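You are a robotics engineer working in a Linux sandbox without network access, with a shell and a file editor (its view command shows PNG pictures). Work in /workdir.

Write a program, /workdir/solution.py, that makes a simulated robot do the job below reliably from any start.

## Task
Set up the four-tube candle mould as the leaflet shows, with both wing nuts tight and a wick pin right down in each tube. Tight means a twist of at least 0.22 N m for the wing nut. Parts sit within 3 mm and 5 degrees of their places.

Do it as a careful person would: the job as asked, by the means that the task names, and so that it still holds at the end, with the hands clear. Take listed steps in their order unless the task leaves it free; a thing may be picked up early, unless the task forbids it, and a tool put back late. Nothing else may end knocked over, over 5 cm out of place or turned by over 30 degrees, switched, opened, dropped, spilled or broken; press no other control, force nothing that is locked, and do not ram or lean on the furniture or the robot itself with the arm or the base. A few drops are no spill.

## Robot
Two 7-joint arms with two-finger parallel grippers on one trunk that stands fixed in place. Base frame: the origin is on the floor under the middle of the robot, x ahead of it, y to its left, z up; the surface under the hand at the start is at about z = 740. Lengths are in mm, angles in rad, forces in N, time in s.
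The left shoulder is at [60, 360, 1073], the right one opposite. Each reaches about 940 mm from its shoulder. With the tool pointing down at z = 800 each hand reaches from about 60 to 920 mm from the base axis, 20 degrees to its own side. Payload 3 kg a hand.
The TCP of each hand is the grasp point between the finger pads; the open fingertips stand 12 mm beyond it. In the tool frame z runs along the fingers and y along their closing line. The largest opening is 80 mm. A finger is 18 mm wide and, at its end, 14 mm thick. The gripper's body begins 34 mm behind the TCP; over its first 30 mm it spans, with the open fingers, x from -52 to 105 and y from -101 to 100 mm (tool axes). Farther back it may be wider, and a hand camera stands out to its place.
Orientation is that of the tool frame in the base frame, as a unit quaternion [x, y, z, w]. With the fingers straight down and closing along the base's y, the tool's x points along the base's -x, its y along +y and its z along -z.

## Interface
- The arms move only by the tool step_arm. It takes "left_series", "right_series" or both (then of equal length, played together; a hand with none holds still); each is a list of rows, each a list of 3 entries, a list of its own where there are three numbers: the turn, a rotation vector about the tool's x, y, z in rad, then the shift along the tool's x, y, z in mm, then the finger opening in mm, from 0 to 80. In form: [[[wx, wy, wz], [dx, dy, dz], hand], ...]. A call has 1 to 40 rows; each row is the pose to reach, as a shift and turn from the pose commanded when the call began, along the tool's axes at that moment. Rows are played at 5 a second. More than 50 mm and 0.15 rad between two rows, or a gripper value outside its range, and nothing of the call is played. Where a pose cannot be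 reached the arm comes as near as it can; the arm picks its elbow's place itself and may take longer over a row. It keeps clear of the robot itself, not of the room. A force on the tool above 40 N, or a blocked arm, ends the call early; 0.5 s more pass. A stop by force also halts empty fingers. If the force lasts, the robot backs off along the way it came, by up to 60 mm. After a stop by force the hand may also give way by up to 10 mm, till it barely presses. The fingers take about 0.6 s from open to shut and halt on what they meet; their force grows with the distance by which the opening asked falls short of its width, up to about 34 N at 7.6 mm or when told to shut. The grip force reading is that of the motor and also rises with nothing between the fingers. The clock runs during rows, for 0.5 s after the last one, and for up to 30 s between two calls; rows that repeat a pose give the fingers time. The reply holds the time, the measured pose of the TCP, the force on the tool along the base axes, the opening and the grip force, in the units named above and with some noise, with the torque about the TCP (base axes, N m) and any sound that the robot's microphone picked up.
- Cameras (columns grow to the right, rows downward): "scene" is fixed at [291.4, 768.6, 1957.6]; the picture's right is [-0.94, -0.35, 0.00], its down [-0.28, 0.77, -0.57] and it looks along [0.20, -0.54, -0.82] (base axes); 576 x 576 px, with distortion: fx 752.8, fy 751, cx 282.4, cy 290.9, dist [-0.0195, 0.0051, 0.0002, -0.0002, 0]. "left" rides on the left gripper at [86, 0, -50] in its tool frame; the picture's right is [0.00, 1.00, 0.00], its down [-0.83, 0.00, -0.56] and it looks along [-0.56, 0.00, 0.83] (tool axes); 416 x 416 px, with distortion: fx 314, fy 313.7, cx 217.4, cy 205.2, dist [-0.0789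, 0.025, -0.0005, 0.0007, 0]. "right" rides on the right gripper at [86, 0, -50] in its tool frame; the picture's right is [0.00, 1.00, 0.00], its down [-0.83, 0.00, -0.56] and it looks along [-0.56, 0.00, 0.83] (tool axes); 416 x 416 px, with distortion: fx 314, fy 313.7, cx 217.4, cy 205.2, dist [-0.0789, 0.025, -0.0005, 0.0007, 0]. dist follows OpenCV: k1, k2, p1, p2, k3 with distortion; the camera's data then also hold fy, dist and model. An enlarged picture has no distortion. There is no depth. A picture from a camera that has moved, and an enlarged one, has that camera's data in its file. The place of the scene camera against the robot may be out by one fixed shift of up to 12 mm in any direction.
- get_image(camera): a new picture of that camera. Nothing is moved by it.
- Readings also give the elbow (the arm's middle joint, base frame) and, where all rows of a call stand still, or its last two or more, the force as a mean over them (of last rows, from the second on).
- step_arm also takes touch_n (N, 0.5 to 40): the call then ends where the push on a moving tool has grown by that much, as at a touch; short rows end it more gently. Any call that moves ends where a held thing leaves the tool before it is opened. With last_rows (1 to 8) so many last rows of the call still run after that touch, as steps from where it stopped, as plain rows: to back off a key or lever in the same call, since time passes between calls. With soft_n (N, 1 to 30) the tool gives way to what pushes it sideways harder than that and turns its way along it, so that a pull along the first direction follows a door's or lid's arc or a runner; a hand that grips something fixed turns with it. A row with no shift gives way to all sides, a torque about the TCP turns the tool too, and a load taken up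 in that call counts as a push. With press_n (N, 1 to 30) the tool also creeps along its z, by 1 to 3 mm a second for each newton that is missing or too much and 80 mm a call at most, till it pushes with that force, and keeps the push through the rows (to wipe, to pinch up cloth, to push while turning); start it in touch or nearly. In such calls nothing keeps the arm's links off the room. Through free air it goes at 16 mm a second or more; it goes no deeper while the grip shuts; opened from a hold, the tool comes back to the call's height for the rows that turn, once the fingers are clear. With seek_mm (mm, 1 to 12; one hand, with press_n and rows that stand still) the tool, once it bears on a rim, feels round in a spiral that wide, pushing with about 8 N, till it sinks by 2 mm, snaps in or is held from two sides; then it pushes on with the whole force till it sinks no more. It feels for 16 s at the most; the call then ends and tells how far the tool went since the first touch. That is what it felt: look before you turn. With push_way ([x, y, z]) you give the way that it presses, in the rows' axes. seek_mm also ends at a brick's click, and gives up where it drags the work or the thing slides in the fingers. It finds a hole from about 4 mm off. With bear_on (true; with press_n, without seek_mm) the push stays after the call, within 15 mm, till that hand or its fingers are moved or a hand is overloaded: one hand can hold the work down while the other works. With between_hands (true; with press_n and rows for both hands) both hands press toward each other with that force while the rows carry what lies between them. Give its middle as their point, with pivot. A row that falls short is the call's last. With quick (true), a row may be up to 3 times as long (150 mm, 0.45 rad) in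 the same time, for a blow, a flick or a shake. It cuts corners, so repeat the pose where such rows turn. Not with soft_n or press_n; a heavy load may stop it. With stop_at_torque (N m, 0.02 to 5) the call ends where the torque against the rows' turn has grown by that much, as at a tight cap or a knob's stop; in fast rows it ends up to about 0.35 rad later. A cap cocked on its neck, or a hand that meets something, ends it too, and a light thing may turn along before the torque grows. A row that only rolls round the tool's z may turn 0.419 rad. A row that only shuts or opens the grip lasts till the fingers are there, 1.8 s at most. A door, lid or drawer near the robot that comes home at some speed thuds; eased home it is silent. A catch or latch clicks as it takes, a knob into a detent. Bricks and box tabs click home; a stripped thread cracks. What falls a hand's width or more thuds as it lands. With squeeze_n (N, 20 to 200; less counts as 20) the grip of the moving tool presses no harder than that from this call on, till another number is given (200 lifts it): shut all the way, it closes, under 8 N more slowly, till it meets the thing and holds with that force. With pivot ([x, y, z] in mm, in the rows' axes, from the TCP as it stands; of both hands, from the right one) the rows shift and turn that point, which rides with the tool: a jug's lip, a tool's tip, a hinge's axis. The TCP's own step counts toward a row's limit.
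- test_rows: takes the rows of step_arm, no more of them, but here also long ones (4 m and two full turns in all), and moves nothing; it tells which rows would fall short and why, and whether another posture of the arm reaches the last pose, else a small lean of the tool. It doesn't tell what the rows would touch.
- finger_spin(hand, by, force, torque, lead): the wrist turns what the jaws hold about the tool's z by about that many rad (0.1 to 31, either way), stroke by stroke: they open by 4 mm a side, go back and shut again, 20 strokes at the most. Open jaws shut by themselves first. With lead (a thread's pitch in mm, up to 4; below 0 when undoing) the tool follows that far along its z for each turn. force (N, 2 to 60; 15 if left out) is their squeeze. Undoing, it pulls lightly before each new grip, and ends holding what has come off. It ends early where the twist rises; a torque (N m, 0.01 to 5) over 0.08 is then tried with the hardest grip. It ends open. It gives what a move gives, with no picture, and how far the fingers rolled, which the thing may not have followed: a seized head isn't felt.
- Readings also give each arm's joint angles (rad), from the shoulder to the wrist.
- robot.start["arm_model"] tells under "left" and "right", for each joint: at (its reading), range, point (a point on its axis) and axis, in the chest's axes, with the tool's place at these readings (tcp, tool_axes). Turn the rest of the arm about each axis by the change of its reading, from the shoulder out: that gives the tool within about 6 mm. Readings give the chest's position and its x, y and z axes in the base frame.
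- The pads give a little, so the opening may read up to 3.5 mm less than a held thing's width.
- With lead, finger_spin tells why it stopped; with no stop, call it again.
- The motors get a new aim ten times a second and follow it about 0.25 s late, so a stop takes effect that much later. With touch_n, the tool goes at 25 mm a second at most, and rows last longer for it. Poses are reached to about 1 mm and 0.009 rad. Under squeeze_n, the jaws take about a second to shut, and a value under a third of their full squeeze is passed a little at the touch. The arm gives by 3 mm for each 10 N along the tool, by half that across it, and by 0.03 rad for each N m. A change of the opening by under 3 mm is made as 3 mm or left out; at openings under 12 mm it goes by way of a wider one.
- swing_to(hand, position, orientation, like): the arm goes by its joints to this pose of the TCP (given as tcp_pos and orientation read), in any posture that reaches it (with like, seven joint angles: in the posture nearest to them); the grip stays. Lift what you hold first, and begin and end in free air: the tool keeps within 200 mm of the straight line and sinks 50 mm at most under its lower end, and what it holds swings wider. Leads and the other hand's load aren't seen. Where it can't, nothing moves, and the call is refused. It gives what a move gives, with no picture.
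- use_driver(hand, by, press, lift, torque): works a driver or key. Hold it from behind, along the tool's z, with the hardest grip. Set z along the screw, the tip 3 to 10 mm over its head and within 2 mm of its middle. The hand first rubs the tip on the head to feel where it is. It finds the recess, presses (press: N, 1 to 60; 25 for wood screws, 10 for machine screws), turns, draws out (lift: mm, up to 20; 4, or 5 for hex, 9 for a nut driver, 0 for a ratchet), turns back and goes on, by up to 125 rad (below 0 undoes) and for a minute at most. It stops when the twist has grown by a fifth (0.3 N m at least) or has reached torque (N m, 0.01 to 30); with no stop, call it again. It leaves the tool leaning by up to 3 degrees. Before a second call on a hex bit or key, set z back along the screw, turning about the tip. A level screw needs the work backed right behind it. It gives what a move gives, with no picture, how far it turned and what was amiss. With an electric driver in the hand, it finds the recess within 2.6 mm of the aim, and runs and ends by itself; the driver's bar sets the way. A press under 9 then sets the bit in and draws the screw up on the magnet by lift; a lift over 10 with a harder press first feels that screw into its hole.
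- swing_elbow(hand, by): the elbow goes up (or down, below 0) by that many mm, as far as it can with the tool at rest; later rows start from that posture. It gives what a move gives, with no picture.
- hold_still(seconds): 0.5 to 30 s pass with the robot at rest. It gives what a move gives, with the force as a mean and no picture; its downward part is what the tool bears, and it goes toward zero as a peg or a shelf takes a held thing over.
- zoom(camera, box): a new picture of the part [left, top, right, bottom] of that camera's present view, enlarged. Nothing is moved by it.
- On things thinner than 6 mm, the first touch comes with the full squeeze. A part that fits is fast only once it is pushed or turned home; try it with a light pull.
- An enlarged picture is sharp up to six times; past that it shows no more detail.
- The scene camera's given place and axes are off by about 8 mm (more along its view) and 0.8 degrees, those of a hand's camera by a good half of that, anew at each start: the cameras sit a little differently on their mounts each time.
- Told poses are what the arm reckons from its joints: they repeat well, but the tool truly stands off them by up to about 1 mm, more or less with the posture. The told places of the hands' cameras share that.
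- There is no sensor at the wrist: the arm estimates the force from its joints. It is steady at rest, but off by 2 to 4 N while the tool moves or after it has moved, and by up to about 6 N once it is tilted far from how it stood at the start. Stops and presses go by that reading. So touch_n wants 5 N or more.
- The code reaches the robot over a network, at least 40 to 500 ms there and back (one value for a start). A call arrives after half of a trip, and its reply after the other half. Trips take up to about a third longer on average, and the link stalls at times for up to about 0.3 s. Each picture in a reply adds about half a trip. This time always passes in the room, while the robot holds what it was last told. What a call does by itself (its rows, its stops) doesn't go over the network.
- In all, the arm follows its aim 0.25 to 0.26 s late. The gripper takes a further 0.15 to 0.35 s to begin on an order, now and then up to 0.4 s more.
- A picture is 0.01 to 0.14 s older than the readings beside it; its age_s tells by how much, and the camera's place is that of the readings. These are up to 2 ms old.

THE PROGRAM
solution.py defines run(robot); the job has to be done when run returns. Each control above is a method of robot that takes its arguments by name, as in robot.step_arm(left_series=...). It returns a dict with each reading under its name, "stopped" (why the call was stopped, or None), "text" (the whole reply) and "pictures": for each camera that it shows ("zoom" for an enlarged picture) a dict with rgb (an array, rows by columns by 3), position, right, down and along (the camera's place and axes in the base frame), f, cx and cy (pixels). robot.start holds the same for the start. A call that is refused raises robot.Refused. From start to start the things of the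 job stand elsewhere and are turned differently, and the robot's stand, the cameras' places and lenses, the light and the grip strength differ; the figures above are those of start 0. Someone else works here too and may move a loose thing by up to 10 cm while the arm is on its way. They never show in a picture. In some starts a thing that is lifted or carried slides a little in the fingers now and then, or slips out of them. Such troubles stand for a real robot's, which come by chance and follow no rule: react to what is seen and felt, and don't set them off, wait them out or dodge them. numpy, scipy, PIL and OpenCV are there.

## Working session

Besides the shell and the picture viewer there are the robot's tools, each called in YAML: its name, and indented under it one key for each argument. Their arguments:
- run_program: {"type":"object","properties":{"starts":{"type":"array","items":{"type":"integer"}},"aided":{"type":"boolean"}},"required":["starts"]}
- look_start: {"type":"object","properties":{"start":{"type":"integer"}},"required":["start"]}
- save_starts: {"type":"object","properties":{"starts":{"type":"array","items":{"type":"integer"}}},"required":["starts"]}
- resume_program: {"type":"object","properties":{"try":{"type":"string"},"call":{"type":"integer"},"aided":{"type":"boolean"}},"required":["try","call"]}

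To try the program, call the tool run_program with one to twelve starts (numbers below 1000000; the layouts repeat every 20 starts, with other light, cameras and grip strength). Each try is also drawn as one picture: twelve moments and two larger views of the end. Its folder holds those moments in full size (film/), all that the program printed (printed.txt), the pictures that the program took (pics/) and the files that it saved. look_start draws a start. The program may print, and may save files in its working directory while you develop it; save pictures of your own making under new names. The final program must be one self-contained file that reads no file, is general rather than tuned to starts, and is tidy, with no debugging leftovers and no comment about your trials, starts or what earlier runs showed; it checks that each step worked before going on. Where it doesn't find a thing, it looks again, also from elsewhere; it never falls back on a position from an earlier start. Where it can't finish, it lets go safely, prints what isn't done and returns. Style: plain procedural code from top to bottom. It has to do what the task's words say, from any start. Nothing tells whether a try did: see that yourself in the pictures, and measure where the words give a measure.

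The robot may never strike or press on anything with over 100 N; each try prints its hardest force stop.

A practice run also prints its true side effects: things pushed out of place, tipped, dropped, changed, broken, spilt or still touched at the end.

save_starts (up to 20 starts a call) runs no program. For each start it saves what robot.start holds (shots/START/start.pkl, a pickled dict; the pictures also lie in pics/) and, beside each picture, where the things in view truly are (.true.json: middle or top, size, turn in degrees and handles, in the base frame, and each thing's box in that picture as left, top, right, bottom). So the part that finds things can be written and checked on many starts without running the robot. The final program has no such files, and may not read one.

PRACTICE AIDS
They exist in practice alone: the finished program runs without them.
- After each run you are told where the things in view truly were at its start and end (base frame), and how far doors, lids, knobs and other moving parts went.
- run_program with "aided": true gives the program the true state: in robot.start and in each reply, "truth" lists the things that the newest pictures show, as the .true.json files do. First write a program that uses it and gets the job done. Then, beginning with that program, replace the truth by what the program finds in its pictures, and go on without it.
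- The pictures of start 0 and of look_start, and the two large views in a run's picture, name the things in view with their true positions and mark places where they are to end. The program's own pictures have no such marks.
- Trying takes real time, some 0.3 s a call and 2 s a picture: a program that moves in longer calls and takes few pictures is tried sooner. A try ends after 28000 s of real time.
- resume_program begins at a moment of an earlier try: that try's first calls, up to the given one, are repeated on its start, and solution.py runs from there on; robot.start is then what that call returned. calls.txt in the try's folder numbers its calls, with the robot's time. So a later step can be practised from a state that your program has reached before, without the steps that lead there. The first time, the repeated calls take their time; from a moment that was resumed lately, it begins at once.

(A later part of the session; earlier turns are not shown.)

```bash
cd /workdir; cat src/80_steps.py; cat tmp/h1.py; cat dev/lib.py; cat dev/dbg.py
```

```text
# ---------------------------------------------------------------- what to move next

def seat_of(kind, x):
    return pose([x, 0, SEATS[kind][0]], rot_z(90 if kind == "pin" else 0))


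def seated(kind, x):
    """The parts of a kind that sit in the mould at this place along it: one or none."""
    return [part for part in things(kind) if "seat" in part and abs(part["seat"][0, 3] - x) < 5]


def at_mould(part):
    return (np.abs(apply(np.linalg.inv(mould()), middle_of(part))[:2]) < SHAPES["frame"]["box"][1, :2]).all()


def tipped(part, degrees):
    """The attitude of a fallen part when its axis is turned to so many degrees from upright."""
    return turn([1, 0, 0], degrees) @ rot_z(-roll_of(part))


def standing_goals(part):
    """Places at which a fallen part stands up when let go, though held a little tipped; for a pin, the free tubes."""
    if part["kind"] == "pin":
        return [(rise / 5, shifted(place, rise * UP)) for x in SLOTS if not seated("pin", x)
                for rise in (3, 12) for place in spun(mould() @ seat_of("pin", x), 15)]
    tips = (0,) if part["kind"] == "tube" else (0, 10, -10, 18, -18, 24, -24, 29, -29)
    return resting_goals(part, [(abs(tip) / 4, tipped(part, tip)) for tip in tips])


def rights(part, tool):
    """Whether a grip comes at a fallen part from its top's side, and leaves room under the hand to stand it up."""
    if tool[:3, 2] @ part["place"][:3, 2] > -0.35:
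        return False
    hand, edges = apply(np.linalg.inv(part["place"]) @ tool, hand_skin(60)), SHAPES[part["kind"]]["edges"]
    return any((hand @ tipped(part, tip)[2]).min() > (edges @ tipped(part, tip)[2]).min() + 2 for tip in (29, -29))


def roomy_goals(part):
    """Free places to shift a part to; for a fallen one, priced by how well it can be taken there to be stood up."""
    if upright(part):
        return [] if part["kind"] == "pin" else resting_goals(part, [(0.0, part["place"][:3, :3])])
    around, goals, slope = surroundings(part), [], part["place"][2, 2]
    if part["kind"] == "trough":
        return resting_goals(part, [(abs(tip) / 5, turn([1, 0, 0], tip)) for tip in (0, 50, -50, 62, -62)])
    tips = (118, -118) if part["kind"] == "former" and slope < -0.7 else (90, -90)
    tips = (0,) if part["kind"] in SMALL and slope > 0.7 else tips
    attitudes = [(0.0, tipped(part, tip)) for tip in tips] + [(2 + 15 * abs(slope), part["place"][:3, :3])]
    for price, place in resting_goals(part, attitudes):
        ease, moved = 18.0, dict(part, place=place)
        for _, tool, width in grips(moved):
            if rights(moved, tool):
                ease = min([ease] + [pose_cost(hand, tool, True, round(width) + 14, around, ease) for hand in HANDS])
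        goals.append((price + ease, place))
    return goals


def next_move(kind, x):
    """The plan for the next move toward filling a seat: into it if that can be, else to a handier place; or None."""
    def seat_goals(_):
        return [(0.0, place) for place in spun(mould() @ seat_of(kind, x), 180 if kind in ("trough", "pin") else 15)]

    def serves(hand, grip):
        starts_nut = kind == "nut" and goals_for is seat_goals
        return not starts_nut or best_sweep([hand], part, seat_of(kind, x), grip, FIRST_TURN + 15)[0]

    loose = [part for part in things(*HOLDS) if "seat" not in part]
    wanted = [part for part in loose if part["kind"] == kind]
    wanted = [part for part in wanted if at_mould(part)] or wanted
    standing, fallen = ([part for part in wanted if upright(part) == state] for state in (True, False))
    gaps = [(min(np.linalg.norm(skin_of(part) - middle_of(other), axis=1).min() for other in wanted), part)
            for part in loose if wanted and part["kind"] not in (kind, "trough") and not part.get("moves")]
    beside = [part for gap, part in sorted(gaps, key=lambda entry: entry[0]) if gap < 110]
    in_block = [part for part in standing if kind == "pin" and not at_mould(part)]
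    choices = [(standing * (kind != "pin"), seat_goals, 12), (fallen, standing_goals, 22), (fallen, roomy_goals, 35),
               (in_block, seat_goals, 5), (in_block, standing_goals, 4), (standing, seat_goals, 12),
               (standing, roomy_goals, 18), (standing, seat_goals, 45), (fallen, standing_goals, 45),
               (wanted, roomy_goals, 60)] + [([part], roomy_goals, 60) for part in beside]
    for parts, goals_for, bound in choices:
        plan = None
        for part in parts:
            if goals_for is not roomy_goals or part.get("moves", 0) < 4:
                holds = grips(part) + (pinches(part) if goals_for is roomy_goals else [])
                plan = choose(part, holds, goals_for(part), plan["cost"] if plan else bound, serves) or plan
        if plan:
            return dict(plan, seat=np.linalg.inv(mould()) @ plan["goal"] if goals_for is seat_goals else None)
    return None
import sys; sys.path.insert(0,'dev')
from lib import *
F=pickle.load(open('runs/033_start148/fits/133.pkl','rb')); G=pickle.load(open('runs/033_start148/fits/135.pkl','rb'))
THINGS[:]=F['THINGS']; t=F['me']; v=F['views'][0]; ims=[]
def dr(v,t):
    im=cv2.resize((255*(v['rgb']/255.)**0.55).astype(np.uint8),None,fx=1.5,fy=1.5,interpolation=cv2.INTER_CUBIC)
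    for p in np.rint((outline_in(v,t)[1]+.5)*1.5-.5).astype(int): cv2.circle(im,tuple(map(int,p)),1,(0,255,0),-1)
    return im
for P in (F['before'],G['me']['place']):
    t['place']=P; print(support(t,[v]), (np.linalg.inv(v['tool'])@P)[:3].T); w={k:x for k,x in v.items() if k not in('focus','reach')}; ims.append(dr(w,t))
tile(ims,2)
import sys,glob,pickle,time
import numpy as np,cv2
np.set_printoptions(precision=2,suppress=True,linewidth=200)
for _f in sorted(glob.glob('/workdir/src/*.py')): exec(compile(open(_f).read(),_f,'exec'))
def load(s):
    f='/workdir/tmp/cal%d.pkl'%s
    D=pickle.load(open(f,'rb')); WORLD['arm_model']=D['start']['arm_model']; WORLD['chest']=np.array(D['start']['chest position'])
    return D
def tile(ims,cols,out='/workdir/tmp/a.png',scale=1):
    if scale!=1: ims=[cv2.resize(np.ascontiguousarray(i),None,fx=scale,fy=scale,interpolation=cv2.INTER_AREA if scale<1 else cv2.INTER_CUBIC) for i in ims]
    h=max(i.shape[0] for i in ims); w=max(i.shape[1] for i in ims); rows=(len(ims)+cols-1)//cols
    M=np.zeros((h*rows,w*cols,3),np.uint8)
    for j,i in enumerate(ims):
        if i.ndim==2: i=np.dstack([i]*3)
        M[(j//cols)*h:(j//cols)*h+i.shape[0],(j%cols)*w:(j%cols)*w+i.shape[1]]=i
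    cv2.imwrite(out,M[...,::-1])
from scipy.ndimage import map_coordinates,maximum_filter
from scipy.optimize import minimize
def _escore(v,P,T,s=0.8):
    u=project(v,P); t=unit(project(v,P+T*0.1)-u); n=t[...,::-1]*[1,-1]
    if ('g',s) not in v: v['g',s]=cv2.GaussianBlur(v['rgb'].astype(np.float32),(0,0),s)
    im=v['g',s]; S=lambda u:np.stack([map_coordinates(im[...,k],[u[...,1],u[...,0]],order=1,mode='nearest') for k in range(3)],-1)
    return np.sqrt(np.linalg.norm(S(u+n*.7)-S(u-n*.7),axis=-1)+1)*((u>1)&(u<414)).all(-1)
def circ(x,y,z,r,n=90):
    a=np.arange(n)*2*np.pi/n
    return np.c_[x+r*np.cos(a),y+r*np.sin(a),z+0*a],np.c_[-np.sin(a),np.cos(a),0*a]
def fitc(cs,p0,ss=(3,0.8)):
    p=np.array(p0,float)
    for s in ss:
        f=lambda p:-sum(_escore(c,*circ(*p),s).mean() for c in cs)
        p=minimize(f,p,method='Nelder-Mead',options=dict(initial_simplex=p+np.r_[np.zeros((1,4)),np.eye(4)*0.3],xatol=.01)).x
    return p,-f(p)/len(cs)
def scanrz(cs,x,y,rs,zs,k=6):
    M=np.array([[np.mean([_escore(c,*circ(x,y,z,r,60)).mean() for c in cs]) for r in rs] for z in zs])
    I=np.argwhere(M==maximum_filter(M,5)); I=sorted(I,key=lambda i:-M[tuple(i)])[:k]
    for i,j in I: print('   z %.2f r %.2f score %.2f'%(zs[i],rs[j],M[i,j]))
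def tri(cs,us):
    A=np.zeros((3,3));b=np.zeros(3)
    for c,u in zip(cs,us):
        d=rays(c,u)[0]; M=np.eye(3)-np.outer(d,d); A+=M; b+=M@c['camera'][:3,3]
    return np.linalg.solve(A,b)
def onz(v,u,z):
    d=rays(v,u); e=v['camera'][:3,3]; return e+d*((z-e[2])/d[:,2:])
def draw(v,items,scale=1,col=(255,255,0)):
    im=cv2.resize(v['rgb'],None,fx=scale,fy=scale,interpolation=cv2.INTER_CUBIC)
    for t in items:
        _,u,_=outline_in(v,t)
        for p in np.rint((u+.5)*scale-.5).astype(int): im[max(p[1],0):p[1]+1,max(p[0],0):p[0]+1]=col
    return im
NAMES={'mould frame':'frame','tip former':'former','mould tube':'tube','pouring trough':'trough','spacer':'spacer','wing nut':'nut','wick pin':'pin'}
def oldviews(tag):
    L=pickle.load(open('/workdir/runs/005_start4/geo4.pkl','rb')); ARM['right'].update(pose=pose([0,0,5000]),opening=80)
    return [mounted(view_of('right',c),np.r_[-4.819,-1.052,10.381,3.082,1.263,0.514]) for c in L if c['tag']==tag and c['hand']=='right' and 'dist' not in c]
UPPER_ARM_UPRIGHT = np.array([0.0, 0.0, 0.0, 2.15, 0.0, 0.99, 0.0])

# ======== development only
import pickle, glob, os, time as _time, traceback
np.set_printoptions(precision=2, suppress=True, linewidth=200)
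LOG = open('log.txt', 'w'); DBG = {'n': 0, 'time': 0, 'quiet': False, 'pic': 0, 'views': []}
def log(*a):
    print('[%d %.0f]' % (DBG['n'], DBG['time']), *a, file=LOG, flush=True)
_print = print
def print(*a, **k):
    _print(*a, **k)
    if 'file' not in k: log('PRINT', *a)
class Spy:
    def __init__(s, robot): s.r = robot; s.start = robot.start; s.Refused = robot.Refused
    def __getattr__(s, name):
        def call(**k):
            r = getattr(s.r, name)(**k); DBG['n'] += 1; DBG['time'] = r.get('time', DBG['time']); DBG['last'] = r
            opts = {a: b for a, b in k.items() if not a.endswith(('_series', '_way', 'position', 'like', 'orientation'))}
            if name not in ('get_image', 'zoom') and (r.get('stopped') or opts or 'sound' in r['text'] or 'heard' in r['text']):
                h = k.get('hand') or ('left' if 'left_series' in k else 'right')
                extra = [l for l in r['text'].split('\n') if not l.startswith(('left_', 'right_', 'time', 'chest', 'left joints', 'right joints'))]
                log(name, h[0], opts, 'pos', np.array(r.get(h + '_tcp_pos')), 'F', np.array(r.get(h + '_wrist_force')), 'M', np.array(r.get(h + '_moment')), 'open', r.get(h + '_opening'), '|', ' '.join(extra).replace('the force on the tool changed by as much as was asked', 'touch').split('; the commanded pose now')[0][:200])
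            return r
        return call
_fit = fit
def fit(thing, views, slack, pivot=None):
    before = thing['place']; _fit(thing, views, slack, pivot)
    if DBG['quiet']: return
    P = pose(skin_of(thing).mean(0)) if pivot is None else pivot
    d = np.linalg.inv(P) @ thing['place'] @ np.linalg.inv(before) @ P
    v = views[-1]; im = cv2.resize(v['rgb'], None, fx=1.5, fy=1.5, interpolation=cv2.INTER_CUBIC)
    for p in np.rint((outline_in(v, thing)[1] + .5) * 1.5 - .5).astype(int): im[max(p[1], 0):p[1] + 1, max(p[0], 0):p[0] + 1] = (255, 255, 0)
    DBG['pic'] += 1; os.makedirs('fits', exist_ok=True); cv2.imwrite('fits/%03d.jpg' % DBG['pic'], im[..., ::-1])
    pickle.dump(dict(views=views, thing=[k for k, t in enumerate(THINGS) if t is thing], THINGS=THINGS, before=before, slack=slack, pivot=pivot, me=thing), open('fits/%03d.pkl' % DBG['pic'], 'wb'))
    log('  fit#%d' % DBG['pic'], thing['kind'], 'held' if any(ARM[h]['held'] is thing for h in HANDS) else '', d[:3, 3], np.degrees(Rotation.from_matrix(d[:3, :3]).as_rotvec()), 'sup %.2f' % support(thing, views), 'at', thing['place'][:3, 3])
_search = search
def search(chart, kind, count):
    DBG['quiet'] = True; r = _search(chart, kind, count); DBG['quiet'] = False
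    log('search', kind, count, [(np.round(middle_of(t)).astype(int).tolist(), int(np.degrees(np.arccos(np.clip(t['place'][2, 2], -1, 1))))) for t in r]); return r
_take = take
def take(robot, plan):
    T = plan['tool']
    log('TAKE', plan['thing']['kind'], plan['hand'], 'cost %.1f lean %.0f yaw %.0f' % (plan['cost'], lean_of(T), tool_yaw(plan['hand'], T)), 'slanted' * plan['slanted'], 'open', plan['opening'], T[:3, 3], 'to seat' if plan['seat'] is not None else 'to rest %s tip %.0f' % (plan['goal'][:3, 3], np.degrees(np.arccos(plan['goal'][2, 2] * .99999))))
    _take(robot, plan); log('  width', ARM[plan['hand']]['opening'])
def checkpoint(tag):
    pickle.dump(dict(ARM=ARM, WORLD=WORLD, THINGS=THINGS, time=DBG['time'], n=DBG['n'], tag=tag), open('state_%04d.pkl' % DBG['n'], 'wb')); log('CHECKPOINT', tag)
def restore(robot):
    if robot.start.get('time', 0) < 0.5: return False
    for f in sorted(glob.glob('/workdir/runs/*/state_*.pkl'), reverse=True):
        S = pickle.load(open(f, 'rb'))
        if abs(S['time'] - robot.start['time']) < 2 and all(np.linalg.norm(S['ARM'][h]['pose'][:3, 3] - robot.start[h + '_tcp_pos']) < 1 for h in HANDS):
            ARM.update(S['ARM']); WORLD.update(S['WORLD']); THINGS[:] = S['THINGS']; DBG.update(n=S['n'], time=S['time']); note(robot.start); log('RESTORED', f); return True
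    raise RuntimeError('no state for time %s' % robot.start['time'])

_fill_seat = fill_seat
def fill_seat(robot, kind, x):
    checkpoint('%s %d' % (kind, x)); _fill_seat(robot, kind, x)
_fingers = fingers
def fingers(robot, hand, opening):
    _fingers(robot, hand, opening)
    if opening == 0 and not 11 < ARM[hand]['opening'] < 19: log('  shut', ARM[hand]['opening'])
_let_go = let_go
def let_go(robot, hand):
    log('  let go', ARM[hand]['held']['kind'], ARM[hand]['held']['place'][:3, 3], 'F', ARM[hand]['force']); _let_go(robot, hand)
_roll_to, _stroke = roll_to, stroke
def roll_to(robot, hand, yaw, step, **o):
    m = _roll_to(robot, hand, yaw, step, **o)
    if ARM[hand]['opening'] < 30 and not o: log('     M %.2f' % m, 'yaw %.0f' % tool_yaw(hand, ARM[hand]['pose']), 'open', ARM[hand]['opening'], 'F', ARM[hand]['force'])
    return m
def stroke(robot, hand, nut, last, idle):
    y = tool_yaw(hand, ARM[hand]['pose']); m = _stroke(robot, hand, nut, last, idle)
    log('  STROKE %s from %.0f twist %.2f idle %.2f' % (hand, y, m - ARM[hand]['moment'][2], ARM[hand]['moment'][2]), 'nut', nut['place'][:3, 3], 'h %.1f' % height_over(nut, seat_of('nut', 0))); return m
_wake, _survey, _run = wake, survey, run
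def run(robot):
    global wake, survey
    robot = Spy(robot); t0 = _time.time()
    if restore(robot): wake = survey = lambda robot: None
    try: _run(robot)
    except Exception: print(traceback.format_exc())
    checkpoint('end'); log('REAL %.0f s, cpu %.0f s' % (_time.time() - t0, _time.process_time()))

_go = go
def go(robot, hand, *targets, stride=30.0):
    try:
        _go(robot, hand, *targets, stride=stride)
        q = posture(hand, ARM[hand]['pose'])
        if q is None or np.abs(q - ARM[hand]['angles']).max() > 0.7: log('   posture', hand, ARM[hand]['pose'][:3, 3], ARM[hand]['angles'], q)
    except Trouble:
        d = np.linalg.inv(targets[-1]) @ ARM[hand]['pose']
        log('GO FAILED', targets[-1][:3, 3], 'miss', d[:3, 3], np.degrees(Rotation.from_matrix(d[:3, :3]).as_rotvec()), ARM[hand]['angles'], DBG['last']['text'][-300:].replace('\n', ' ')); raise
_route = route
def route(hand, target):
    r = _route(hand, target)
    if r is None: log('NO ROUTE', hand, target[:3, 3]); pickle.dump(dict(ARM=ARM, WORLD=WORLD, THINGS=THINGS, hand=hand, target=target), open('noroute_%04d.pkl' % DBG['n'], 'wb'))
    return r

_make_room = make_room
def make_room(robot, kind):
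    pickle.dump(dict(ARM=ARM, WORLD=WORLD, THINGS=THINGS, kind=kind, x=0), open('none_%04d.pkl' % DBG['n'], 'wb')); _make_room(robot, kind)
_plan_push = plan_push
def plan_push(part):
    r = _plan_push(part); log('PUSH', part['kind'], middle_of(part), r and (r[0], r[1][:3, 3], r[2][:3, 3], lean_of(r[1]))); return r
_study = study
def study(part, views):
    before = part['place']; DBG['quiet'] = True; r = _study(part, views); DBG['quiet'] = False
    keep = part['place']; fit(part, views, (0.01,) * 6); part['place'] = keep
    log('STUDY', part['kind'], middle_of(part), 'tilt %.0f worth %.2f' % (np.degrees(np.arccos(part['place'][2, 2] * .99999)), r)); return r
_note = note; T0 = _time.time()
def note(reply):
    if _time.time() - T0 > 5000: raise RuntimeError('practice time is up')
    return _note(reply)
_check_pins = check_pins
def check_pins(robot):
    seats = [pin['seat'] for pin in things('pin')]; _check_pins(robot)
    for pin, seat in zip(things('pin'), seats):
        d = np.linalg.inv(mould() @ seat) @ pin['place']; log('PINCHECK', d[:3, 3], np.degrees(Rotation.from_matrix(d[:3, :3]).as_rotvec()))
```

```bash
cd /workdir; cat src/30_parts.py; sed -n 1,400p src/50_plan.py
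```

```text
# ---------------------------------------------------------------- the shapes of the things

def lathe(profile, colour, x=0.0):
    """A turned piece: a polygon of (radius, height) round an upright axis. Colour None cuts it out."""
    return {"outline": np.array(profile, float), "colour": colour, "place": pose([x, 0, 0]), "span": None}


def rod(radius, low, high, colour, x=0.0):
    return lathe([(0, low), (radius, low), (radius, high), (0, high)], colour, x)


def plate(xs, ys, span, colour, corner=0.0):
    """A level rectangle with rounded corners, between two heights."""
    outline = []
    for k, (i, j) in enumerate(((1, 1), (0, 1), (0, 0), (1, 0))):
        angles = np.radians(90 * k + np.linspace(0, 90, 4 if corner else 1))
        centre = np.array([xs[i] + corner * (1 - 2 * i), ys[j] + corner * (1 - 2 * j)])
        outline += list(centre + corner * np.c_[np.cos(angles), np.sin(angles)])
    return {"outline": np.array(outline), "colour": colour, "place": np.eye(4), "span": span}


def fin(outline, thickness, colour):
    """An upright polygon of (x, height)."""
    return {"outline": np.array(outline, float), "colour": colour, "place": pose([0, 0, 0], turn([1, 0, 0], 90)),
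            "span": (-thickness / 2, thickness / 2)}


def within(outline, u, v):
    odd = np.zeros(np.shape(u), bool)
    for (u0, v0), (u1, v1) in zip(outline, np.roll(outline, -1, 0)):
        if v0 != v1:
            odd ^= ((v0 > v) != (v1 > v)) & (u < u0 + (v - v0) * (u1 - u0) / (v1 - v0))
    return odd


def solid_at(pieces, points):
    solid = np.zeros(points.shape[:-1], bool)
    for piece in pieces:
        x, y, z = np.moveaxis(apply(np.linalg.inv(piece["place"]), points), -1, 0)
        if piece["span"] is None:
            inside = within(piece["outline"], np.hypot(x, y), z)
        else:
            inside = within(piece["outline"], x, y) & (z > piece["span"][0]) & (z < piece["span"][1])
        solid = solid | inside if piece["colour"] else solid & ~inside
    return solid


def along_outline(outline, spacing):
    """Points along a polygon, and its direction at each."""
    points, ways = [], []
    for start, end in zip(outline, np.roll(outline, -1, 0)):
        count = int(np.ceil(np.linalg.norm(end - start) / spacing))
        points += [start + (end - start) * (k + 0.5) / count for k in range(count)]
        ways += [unit(end - start)] * count
    return np.array(points), np.array(ways)


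def ring(radius, height, spacing):
    count = max(int(2 * np.pi * radius / spacing), 10)
    angles = 2 * np.pi * np.arange(count) / count
    return (np.c_[radius * np.cos(angles), radius * np.sin(angles), np.full(count, height)],
            np.c_[-np.sin(angles), np.cos(angles), np.zeros(count)])


def piece_edges(piece, spacing, eye=None):
    """Points on a piece's edges with their directions; with an eye, also on its round sides' outlines."""
    outline, place = piece["outline"], piece["place"]
    if piece["span"] is None:
        curves = [ring(radius, height, spacing) for radius, height in outline if radius > 0]
        for (radius, low), (other, high) in zip(outline, np.roll(outline, -1, 0)):
            if eye is not None and piece["colour"] and radius == other > 0 and high > low:
                gaze = eye[:2] - place[:2, 3]
                heights = np.arange(low + spacing / 2, high, spacing)
                for side in (-1, 1):
                    angle = np.radians(heading(gaze)) + side * np.arccos(min(radius / (np.hypot(*gaze) + 1e-6), 1))
                    line = heights[:, None] * UP + radius * np.array([np.cos(angle), np.sin(angle), 0])
                    curves.append((line, 0 * line + UP))
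    else:
        points, ways = along_outline(outline, spacing)
        curves = [(np.c_[points, np.full(len(points), level)], np.c_[ways, np.zeros(len(ways))])
                  for level in piece["span"]]
    points, ways = (np.concatenate(column) for column in zip(*curves))
    return apply(place, points), ways @ place[:3, :3].T


def piece_skin(piece, spacing):
    """Points spread over a piece's surface."""
    rim, _ = along_outline(piece["outline"], spacing)
    if piece["span"] is None:
        points = [ring(radius, height, spacing)[0] for radius, height in rim if radius > 0]
    else:
        low, high = piece["span"]
        lines = [np.arange(a + spacing / 2, b, spacing) for a, b in zip(rim.min(0), rim.max(0))]
        grid, levels = np.stack(np.meshgrid(*lines), -1), np.linspace(low, high, int((high - low) / spacing) + 2)
        face = grid[within(piece["outline"], grid[..., 0], grid[..., 1])]
        points = [np.c_[face, np.full(len(face), level)] for level in (low, high)]
        points += [np.c_[rim, np.full(len(rim), level)] for level in levels]
    return apply(piece["place"], np.concatenate(points))


def shape(pieces, spacing):
    """A thing's pieces, with points on its surface, the colour at each, and a box round it."""
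    cuts = [dict(piece, colour="any") for piece in pieces if not piece["colour"]]
    skins = [(piece_skin(piece, 1.5 * spacing), piece["colour"]) for piece in pieces if piece["colour"]]
    skin = np.concatenate([points for points, _ in skins])
    colours = np.concatenate([[colour] * len(points) for points, colour in skins])
    kept = ~solid_at(cuts, skin - 0.01 * UP) & ~solid_at(cuts, skin + 0.01 * UP)
    edges = np.concatenate([piece_edges(piece, 1.5)[0] for piece in pieces])
    return {"pieces": pieces, "spacing": spacing, "skin": skin[kept], "colours": colours[kept], "edges": edges,
            "box": np.array([edges.min(0), edges.max(0)])}


SLOTS = (-78.0, -26.0, 26.0, 78.0)
STUDS = (-125.0, 125.0)
WING = np.array([(7.5, 2), (16, 5), (20.6, 12.7), (20.6, 20.4), (17, 23), (12.6, 20.6), (6.5, 12)])

SHAPES = {
    "frame": shape(
        [plate((-140, 140), (-42.5, 42.5), (0, 14), "green", 7)]
        + [lathe([(0, 6), (20.5, 6), (20.5, 12), (21.9, 14), (0, 14)], None, x) for x in SLOTS]
        + [lathe([(0, 14), (7, 14), (7, 128), (4, 128), (4, 161.8), (2.9, 162.8), (0, 162.8)], "any", x)
           for x in STUDS], 3.0),
    "former": shape([lathe([(1.9, 0), (20, 0), (20, 18), (14.65, 18), (14.65, 27), (12.85, 30), (11.8, 30), (1.9, 18)],
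                           "red")], 1.8),
    "tube": shape([lathe([(14.95, 0), (17, 0), (17, 110), (14.95, 110)], "steel")], 2.0),
    "trough": shape(
        [plate((-138, 138), (-28, 28), (0, 9.2), "grey", 7), plate((-107, 107), (-28, 28), (9.2, 24.6), "grey"),
         plate((-104, 104), (-25, 25), (9.2, 24.6), None)]
        + [lathe([(0, 0), (17.4, 0), (17.4, 6), (14.4, 6), (14.4, 8), (15.4, 9.2), (0, 9.2)], None, x) for x in SLOTS]
        + [lathe([(0, 0), (4.8, 0), (4.8, 8), (5.8, 9.2), (0, 9.2)], None, x) for x in STUDS], 3.0),
    "spacer": shape([lathe([(5.6, 0), (9, 0), (9, 17), (5.6, 17), (4.5, 15.9), (4.5, 1.1)], "white")], 1.2),
    "nut": shape([lathe([(4.3, 0), (8, 0), (8, 12), (4.3, 12)], "brass"),
                  fin(WING, 3.8, "brass"), fin(WING * [-1, 1], 3.8, "brass")], 1.2),
    "pin": shape([lathe([(0, 3.4), (6.5, 3.4), (6.5, 29), (5, 31.5), (0, 31.5)], "dark"), rod(1.5, -121.5, -3.5, "any"),
                  plate((-18.8, 18.8), (-2.5, 2.5), (0, 3.4), "brass"),
                  fin([(-11, -3.5), (11, -3.5), (14, 0), (-14, 0)], 5, "brass")], 1.5),
    "block": shape([plate((-112.5, 112.5), (-23, 23), (0, 44), "wood", 4)], 4.0),
    "left tray": shape([plate((-150, 150), (-125, 125), (0, 12), "teal", 19),
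                        plate((-145, 145), (-120, 120), (4, 12), None, 14)], 4.0),
    "right tray": shape([plate((-160, 160), (-125, 125), (0, 12), "teal", 19),
                         plate((-155, 155), (-120, 120), (4, 12), None, 14)], 4.0),
    "leaflet": shape([dict(plate((0, 305), (-210, 210), (-1, 0), "white"),
                           place=pose([0, 0, 4], turn([0, 1, 0], -60)))], 6.0),
}


# ---------------------------------------------------------------- keeping clear

CORNER, CELL, CELLS = np.array([0.0, -900.0]), 2.0, (650, 900)
# Sideways and upward gaps to look for, and what it costs to do without each.
GAPS = ((2.5, 0.5, np.inf), (4.5, 1.0, 6.0), (6.0, 1.5, 2.5), (8.5, 2.0, 1.2), (12.0, 3.0, 0.6))
ASIDE = np.array([650.0, 0.0, 1000.0])
RUN_IN = 90.0
# About how far the hand moves for a radian of each joint.
LEVERS = np.array([300, 400, 300, 400, 150, 200, 110])
PARK = {hand: pose([330, 350 * SIDE[hand], 1330], tool_down(0)) for hand in HANDS}


def box_skin(low, high, spacing):
    grid = np.stack(np.meshgrid(*(np.linspace(a, b, int((b - a) / spacing) + 2) for a, b in zip(low, high))), -1)
    grid = grid.reshape(-1, 3)
    return grid[(np.isclose(grid, low) | np.isclose(grid, high)).any(1)]


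def hand_skin(opening):
    """Points on the hand and on the arm's last link, in the tool frame, the fingertips first."""
    if opening not in HAND_SKINS:
        skins = [box_skin(low, high, 3.5 if k < 4 else 6.0) for k, (low, high) in enumerate(hand_boxes(opening))]
        skins += [box_skin((-32, -92, -158), (32, 92, -102), 8.0)]
        skins += [ring(46 if z > -160 else 58, z, 6.0)[0] for z in range(-102, -300, -7)]
        HAND_SKINS[opening] = np.concatenate(skins)
    return HAND_SKINS[opening]


def arm_skin(hand, angles):
    """Points round the wrist and the forearm."""
    _, axes, joints = forward(hand, angles)
    ball = unit(box_skin((-1, -1, -1), (1, 1, 1), 0.3))
    middles = [(joints[5] + side * axes[5], 70) for side in (-45, 0, 45)]
    middles += [(joints[5] + share * (joints[3] - joints[5]), 110) for share in (0.25, 0.5, 0.75, 1.0)]
    return np.concatenate([middle + radius * ball for middle, radius in middles])


def cells_of(points):
    row, column = (np.clip((points[:, k] - CORNER[k]) / CELL + 0.5, 0, CELLS[k] - 1).astype(int) for k in (0, 1))
    return row * CELLS[1] + column


def relief(points, sideways, upward):
    """The heights under which nothing may come that is to keep these gaps to the points."""
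    heights = np.zeros(CELLS, np.float32)
    np.maximum.at(heights.ravel(), cells_of(points), (points[:, 2] + upward).astype(np.float32))
    span = np.arange(-int(sideways / CELL), int(sideways / CELL) + 1) * CELL
    return cv2.dilate(heights, (np.hypot(span, span[:, None]) <= sideways + 0.4).astype(np.uint8))


def clear_of(heights, points):
    return (points[:, 2] > heights.take(cells_of(points))).all()


def clutter(*spared):
    """Points on all things but the spared ones."""
    return np.concatenate([apply(thing["place"], SHAPES[thing["kind"]][part]) for part in ("skin", "edges")
                           for thing in THINGS if not any(thing is each for each in spared)])


def surroundings(*spared):
    points = clutter(*spared)
    return {"points": points[points[:, 2] > TRAY + 1],
            "reliefs": [relief(points, sideways, upward) for sideways, upward, _ in GAPS]}


def overstep(points):
    """How far points pass the limits set by the side wall, the back wall, and the shelf with its end brackets."""
    x, y, z = points.T
    side_wall = min([-530] + [tray["place"][1, 3] - 255 for tray in things("right tray")])
    shelf = np.minimum(x - 680, np.maximum(z - 1372, np.minimum(z - 1330, np.abs(y) - 450)))
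    return np.array([side_wall - y.min(), x.max() - 1000, shelf.max()])


def in_room(points, leeway=0.0):
    return (overstep(points) < leeway).all()


def floor_at(point):
    for tray in things("left tray", "right tray"):
        if (np.abs(apply(np.linalg.inv(tray["place"]), point)[:2]) < SHAPES[tray["kind"]]["box"][1, :2]).all():
            return TRAY
    return TABLE


def lean_of(tool):
    return np.degrees(np.arccos(np.clip(-tool[2, 2], -1, 1)))


def gap_cost(tool, slanted, opening, around):
    """What it costs that the hand passes close to things, coming from straight above or along its fingers."""
    if slanted:
        if (opening, "reliefs") not in HAND_SKINS:
            HAND_SKINS[opening, "reliefs"] = [relief(hand_skin(opening) + ASIDE, *gaps[:2]) for gaps in GAPS]
        reliefs, points = HAND_SKINS[opening, "reliefs"], apply(np.linalg.inv(tool), around["points"]) + ASIDE
    else:
        reliefs, points = around["reliefs"], apply(tool, hand_skin(opening))
    close = points[points[:, 2] <= reliefs[-1].take(cells_of(points))]
    return sum(price for heights, (_, _, price) in zip(reliefs, GAPS) if not clear_of(heights, close))


def way_out(tool, slanted):
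    return -tool[:3, 2] if slanted else UP


def pose_cost(hand, tool, slanted, opening, around, bound, headroom=RUN_IN):
    """How awkward it is to come to a tool pose; infinite if that cannot be, or costs over the bound."""
    cost = lean_of(tool) / 20 + 8 * abs(tool[2, 1]) + slanted
    cost += sum(2.0 for other, failed in FAILED_POSES if other == hand and alike(tool, failed, 20, 25))
    cost += max(200 - np.linalg.norm((tool - PARK[OTHER[hand]])[:2, 3]), 0) / 10
    if cost >= bound or abs(tool_yaw(hand, tool) - middle_yaw(hand, tool)) > 157:
        return np.inf
    points = apply(tool, hand_skin(opening))
    floor = np.where(hand_skin(opening)[:, 2] > -9, floor_at(tool[:3, 3]) + 0.8, TRAY + 3)
    run_in = (RUN_IN if slanted else headroom) * way_out(tool, slanted)
    if (points[:, 2] < floor).any() or not in_room(points + slanted * run_in):
        return np.inf
    cost += gap_cost(tool, slanted, opening, around)
    limits = np.array(WORLD["arm_model"][hand]["range"])
    for swivel, price in ((0.0, 0.0), (0.4, 3.0)):
        angles = posture(hand, tool, None, swivel) if cost + price < bound else None
        raised = None if angles is None else posture(hand, shifted(tool, run_in), angles, swivel)
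        spare = np.zeros(7) if raised is None else np.abs(np.array([angles, raised])[..., None] - limits).min((0, 2))
        if spare[6] > 0.1 and not (slanted and swivel and any_posture(hand, shifted(tool, run_in)) is None):
            break
    else:
        return np.inf
    arm = arm_skin(hand, angles)
    if spare[3] < 0.09 or not (clear_of(around["reliefs"][-1], arm) and in_room(arm) and arm[:, 2].min() > TRAY + 25):
        return np.inf
    price += 2 * max(1.1 - angles[3], 0) + 8 * max(0.3 - abs(angles[5]), 0) + 3 * abs(angles[2] * np.sin(angles[1]))
    return cost + price + 6 * max(0.9 - raised[3], 0) + 3 * np.maximum(0.45 - spare, 0).sum() + 0.15 * abs(angles[6])


def postures_along(stops, stride):
    """Sets of joint angles that lead from the first stop through the others, the hand moving a stride at each."""
    return [angles for first, last in zip(stops, stops[1:])
            for angles in np.linspace(first, last, int(np.ceil(np.abs(last - first) @ LEVERS / stride)) + 1)[1:]]


def way_is_free(hand, stops, heights, skin):
    """Whether the arm, and points in the tool frame, stay above a relief on a swing through sets of joint angles."""
    def points_at(angles, with_arm):
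        return np.concatenate([apply(forward(hand, angles)[0], skin)] + ([arm_skin(hand, angles)] if with_arm else []))

    leeway = np.maximum(overstep(points_at(ARM[hand]["angles"], True)) + [8, 8, 3], 0)
    for k, angles in enumerate(stops[:1] + postures_along(stops, 12)):
        points = points_at(angles, k % 3 == 0)
        if not (clear_of(heights, points) and in_room(points, leeway) and points[:, 2].min() > TRAY + 20):
            return False
    return True


def detour(hand, ends, elbow, front):
    """Postures to pass between two others: level out from under the shelf to an x of front, drawn in, and back.

    With the upper arm upright, a shoulder that has wound round turns back without moving the hand.
    """
    tools = [forward(hand, end)[0] for end in ends]
    out, back = (any_posture(hand, shifted(tool, [min(front - tool[0, 3], 0), 0, 0]), end)
                 for tool, end in zip(tools, ends))
    first, last = (np.clip(-SIDE[hand] * np.radians(bearing(hand, tool)), 0, 0.8) for tool in tools)
    wound = np.clip(ends[0][2], first - 2.7, 2.7) * (abs(ends[0][2]) > 0.6)
    drawn_in = [np.array([inward - twist, 0, twist, elbow, 0, np.pi - elbow, 0])
                for inward, twist in ((first, wound), (last, 0))]
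    return [angles for angles in (out, *drawn_in, back) if angles is not None]


def route(hand, target):
    """Sets of joint angles by which to swing, as low as is safe, to over a pose; None if there is no way."""
    start, held = ARM[hand]["pose"], ARM[hand]["held"]
    skin = np.concatenate([hand_skin(60)] + ([apply(np.linalg.inv(start), skin_of(held))] if held else []))
    for (gap, headroom), bend in product(((25, 45), (12, 45), (10, 2)), ((), (2.15, 999), (2.05, 999), (2.1, 590))):
        heights, ends = relief(clutter(held), gap, gap), [ARM[hand]["angles"], any_posture(hand, target)]
        if ends[1] is None:
            break
        for level in np.arange(min(start[2, 3], target[2, 3]), 1200, min(gap, 20)):
            tools = [shifted(tool, max(level - tool[2, 3], 0) * UP) for tool in (start, target)]
            raised = [any_posture(hand, tool, near) if overstep(apply(tool, skin) + headroom * UP)[2] < 0 else None
                      for tool, near in zip(tools, ends)]
            ends = [lower if angles is None else angles for angles, lower in zip(raised, ends)]
            stops = [ends[0], *(detour(hand, ends, *bend) if bend else []), ends[1]]
            if way_is_free(hand, stops, heights, skin):
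                return stops
    return None


def go(robot, hand, *targets, stride=30.0):
    """Go through tool poses in free air, and make sure of getting there."""
    stopped = move(robot, hand, *targets, stride=stride, rest=2)
    if not stopped and not is_at(hand, targets[-1], 6):
        stopped = move(robot, hand, targets[-1], stride=stride, rest=2)
    if stopped or not is_at(hand, targets[-1], 6):
        raise Trouble("the %s hand did not get through (%s)" % (hand, stopped or "out of reach"))


def swing(robot, hand, angles):
    """Go to a posture by the joints; if the robot will not, lead the tool along the same way."""
    tool = forward(hand, angles)[0]
    try:
        reply = note(robot.swing_to(hand=hand, position=tool[:3, 3].tolist(), like=angles.tolist(),
                                    orientation=Rotation.from_matrix(tool[:3, :3]).as_quat().tolist()))
        if reply["stopped"]:
            raise Trouble("the %s arm did not get through (%s)" % (hand, reply["stopped"]))
    except robot.Refused:
        go(robot, hand, *(forward(hand, each)[0] for each in postures_along([ARM[hand]["angles"], angles], 80)))


def travel(robot, hand, target, opening=None):
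    """With the other hand out of the way, take one up, over all things and down to a pose, setting its fingers."""
    if target is not PARK[hand]:
        park(robot, OTHER[hand])
    for _ in range(5):
        stops = route(hand, target)
        if not stops or is_at(hand, forward(hand, stops[0])[0], 8):
            break
        go(robot, hand, forward(hand, stops[0])[0])
        stops = None
    if not stops:
        raise Trouble("no free way for the %s hand" % hand)
    if opening not in (None, ARM[hand]["grip"]):
        fingers(robot, hand, opening)
    for angles in postures_along(stops, 600):
        swing(robot, hand, angles)
    go(robot, hand, target)


def park(robot, hand):
    if not is_at(hand, PARK[hand], 20):
        travel(robot, hand, PARK[hand])


# ---------------------------------------------------------------- choosing grips

# Each part's holds: its width between the fingers, the height of the point to hold it by, the tool's yaw against it,
# how far the tool may stay beside and behind that point, and how far it may lean against the part's axis.
HOLDS = {"former": [(29.3, 23, 90, (0,), (9.5,), 12), (40.0, 14, 90, (0,), (6.5, 8.5), 180)],
         "tube": [(34.0, 98, 90, (0,), (0.0, 5.0), 180)],
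         "trough": [(56.0, 14, 0, (0, -15, 15, -30, 30), (0.0, 4.0), 180)],
         "spacer": [(18.0, 10, 90, (0, -3, 3, -5.5, 5.5), (4.0, 6.5), 180)],
         "nut": [(41.2, 16, 90, (0, -3.5, 3.5, -5.5, 5.5), (1.0, 5.0, 7.5), 180)],
         "pin": [(13.0, 23, 90, (0, -3.5, 3.5, -5.5, 5.5), (6.5, 8.0), 180)]}
# How much wider than a part the fingers may come down, and what each costs.
OPENINGS = ((14, 0.0), (8, 1.0), (5, 3.0))
TURNED = ("former", "tube", "spacer")
ACROSS_WINGS = np.array([[0.84, 0, -0.54], [0.84, 0, 0.54]])
PITCHES = (0, 6, -6, 12, -12, 21, -21, 32)
PITCHES_LYING = (-45, -48, -52, -58, -66, -76, -90, 66, 69, 73, 80, 90, 100)


def upright(thing):
    return thing["place"][2, 2] > 0.95


def roll_of(thing):
    """By how much a lying thing has to be turned about its own axis for its x axis to be level."""
    return np.degrees(np.arctan(-thing["place"][2, 0] / (thing["place"][2, 1] + 1e-9)))


def down_to_wing(tool):
    """A grip on a fallen nut's tips moved so that the fingers' lowest edge is at the wing that rests on the floor."""
    side = 1 if tool[2, 0] < 0 else -1
    edge = apply(tool, [2 * side, 0, 0])
    edge[2] = max(floor_at(edge) + 0.9, tool[2, 3] - 9)
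    return shifted(tool, edge - apply(tool, [9 * side, 0, 12]))


def grips(thing):
    """The ways to hold a thing as it now rests: a small cost, the tool's pose, and the width between the pads."""
    kind, place, found = thing["kind"], thing["place"], []
    pitches, spin = PITCHES, 0.0
    if place[2, 2] < -0.7:
        pitches = [wrap(180 + pitch) for pitch in PITCHES + (-32, 45)]
    elif not upright(thing):
        pitches, spin = PITCHES_LYING, roll_of(thing)
    for width, height, yaw, asides, gaps, lean in HOLDS[kind]:
        centres = [place @ pose([0, 0, height], tool_down(yaw + spin + angle, pitch))
                   for pitch in pitches if abs(pitch) <= lean
                   for angle in range(0, 360, 15 if kind in TURNED and not spin else 180)]
        if kind == "nut" and spin:
            return [(0.0, down_to_wing(centre), width) for centre in centres if abs(spin) < 23]
        found += [(0.4 * k + 0.15 * min(abs(aside), 6), centre @ pose([aside, 0, -gap]), width)
                  for centre in centres for aside in asides for k, gap in enumerate(gaps)]
    return found


def pinches(thing):
    """Other ways to hold a low thing, good enough to shift it: wherever two of its sides face each other."""
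    points = apply(thing["place"], np.concatenate([SHAPES[thing["kind"]][part] for part in ("skin", "edges")]))
    middle, found = skin_of(thing).mean(0), []
    levels = np.arange(floor_at(middle) + 1.5, points[:, 2].max() - 2.5, 2.0)
    if len(levels) >= 20:
        levels = levels[-8::3] if thing["kind"] == "trough" else []
    axes = np.r_[np.eye(3), ACROSS_WINGS] if thing["kind"] == "nut" else np.eye(3)
    yaws = [heading(axis) + 90 for axis in axes @ thing["place"][:3, :3].T if abs(axis[2]) < 0.4]
    if thing["kind"] in TURNED:
        axis = thing["place"][:3, 2]
        yaws = range(0, 180, 15) if abs(axis[2]) > 0.9 else (heading(axis), heading(axis) + 90)
    for yaw, pitch in product(yaws, (0, 12, -12, 24, -24)):
        rotation = tool_down(yaw, pitch)
        x, y, z = ((points - middle) @ rotation).T
        for aside, level in product(np.arange(x.min() - 4, x.max() + 4, 3.0), levels):
            reach = (level - middle[2] + 9 * abs(rotation[2, 0]) - aside * rotation[2, 0]) / rotation[2, 2]
            between, swept = ((np.abs(x - aside) < 9 + margin) & (z < reach + margin) for margin in (-2.0, 1.5))
            if between.sum() < 8 or np.ptp(y[swept]) > np.ptp(y[between]) + 0.6:
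                continue
            low, high = y[between].min(), y[between].max()
            pads = [np.c_[x, z][between & touching] for touching in (y < low + 0.5, y > high - 0.5)]
            skew = np.linalg.norm(pads[0][:, None] - pads[1], axis=-1).min() / (high - low + 4)
            if skew < 0.3 and 2.5 < high - low < 60:
                tool = pose(middle + rotation @ [aside, (low + high) / 2, reach - 12], rotation)
                depth = reach - max(pad[:, 1].min() for pad in pads)
                off_knob = thing["kind"] == "pin" and abs(high - low - 13) > 2
                cost = 1 + 8 * skew + np.hypot(aside, (low + high) / 2) / 25 + 12 / depth + 4 * off_knob
                found += [(cost, tool @ pose([0, 0, 0], rot_z(flip)), round(high - low)) for flip in (0, 180)]
    return sorted(found, key=lambda entry: entry[0])


def spun(place, step):
    return [place @ pose([0, 0, 0], rot_z(angle)) for angle in range(0, 360, step)]


def choose(thing, holds, goals, bound, serves):
    """The hand, the grip and the goal, of a list of (cost, place), with which a thing is best moved; None if none do.

    serves tells whether a hand with a grip, given in the thing's frame, can do what has to follow.
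    """
    if not goals:
        return None
    around, best, placings = surroundings(thing), None, {}
    slants = (False,) if thing["kind"] == "pin" and upright(thing) else (False, True)
    rooms = [RUN_IN + 80 * (thing["kind"] == "pin" and place[2, 2] > 0.8) for place in (thing["place"], goals[0][1])]
    for hand in sorted(HANDS, key=lambda hand: -SIDE[hand] * thing["place"][1, 3]):
        crossing = max(-SIDE[hand] * thing["place"][1, 3], 0) / 40
        for extra, tool, width in holds:
            grip = np.linalg.inv(thing["place"]) @ tool
            ends = np.array([goal for _, goal in goals]) @ grip
            keys = [(hand, width, end.tobytes()) for end in np.round(ends, 2) + 0.0]
            for slanted, (spare, tight) in product(slants, OPENINGS):
                least = min(price + placings.get(key, 0.0) for (price, _), key in zip(goals, keys))
                opening, cost = max(round(width) + spare, 12), crossing + extra + tight
                cost += pose_cost(hand, tool, slanted, opening, around, bound - cost - least, rooms[0])
                for (price, goal), end, key in zip(goals, ends, keys):
                    if key not in placings and cost + price + lean_of(end) / 20 < bound:
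                        placings[key] = pose_cost(hand, end, False, round(width) + 8, around, bound - price, rooms[1])
                    if cost + price + placings.get(key, np.inf) < bound and not serves(hand, grip):
                        placings.update(dict.fromkeys(keys, np.inf))
                    if cost + price + placings.get(key, np.inf) < bound:
                        bound = cost + price + placings[key]
                        best = {"cost": bound, "thing": thing, "hand": hand, "tool": tool, "width": width,
                                "opening": opening, "slanted": slanted, "goal": goal, "end": end}
    return best


def table_area(*parts):
    """The cells that are sure to be on the table, being between things that stand on it."""
    feet = np.concatenate([skin_of(each) for each in (*parts, *things("left tray", "right tray", "frame", "leaflet"))])
    rows, columns = np.unravel_index(cells_of(feet[feet[:, 2] < TABLE + 20]), CELLS)
    return cv2.fillConvexPoly(np.zeros(CELLS, np.uint8), cv2.convexHull(np.c_[columns, rows].astype(np.int32)), 1) > 0


def free_spots(thing):
    """The points on the table or in a tray with most room round them; the more, the oftener a thing has been moved."""
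    heights = relief(clutter(thing), 0, 0)
    near, tall = (CELL * cv2.distanceTransform(free.astype(np.uint8), cv2.DIST_L2, 5)
                  for free in ((heights < TRAY + 2) & table_area(), heights < TABLE + 55))
    points = CORNER + CELL * np.stack(np.indices(CELLS), -1)
    radius, _, height = SHAPES[thing["kind"]]["box"][1]
    worth = np.minimum(near, 20 + radius + height) + 0.3 * np.minimum(tall, 130)
    worth -= np.linalg.norm(points - thing["place"][:2, 3], axis=-1) / 15
    worth[near < 10 + min(radius, 50)], spots = -np.inf, []
    while len(spots) < 3 + 2 * thing.get("moves", 0) and np.isfinite(worth.max()):
        spot = points[np.unravel_index(worth.argmax(), CELLS)]
        worth[np.linalg.norm(points - spot, axis=-1) < 70] = -np.inf
        spots.append(np.r_[spot, floor_at(np.r_[spot, TABLE])])
    return spots


def resting_goals(thing, attitudes):
    """Free places at which to put a part down in any of these (cost, rotation), at any yaw, with their costs."""
    goals, heights = [], relief(clutter(thing), 9, 0)
    attitudes = [(cost, rot_z(yaw) @ rotation) for cost, rotation in attitudes for yaw in range(0, 360, 30)]
    for rank, spot in enumerate(free_spots(thing)):
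        for cost, rotation in attitudes:
            points = SHAPES[thing["kind"]]["edges"] @ rotation.T
            goal = pose(spot - [*(points.min(0) + points.max(0))[:2] / 2, points[:, 2].min()], rotation)
            if clear_of(heights, (points + goal[:3, 3]) * [1, 1, 0] + (spot[2] + 1) * UP):
                goals.append((cost + 0.3 * rank, goal))
    return goals
```

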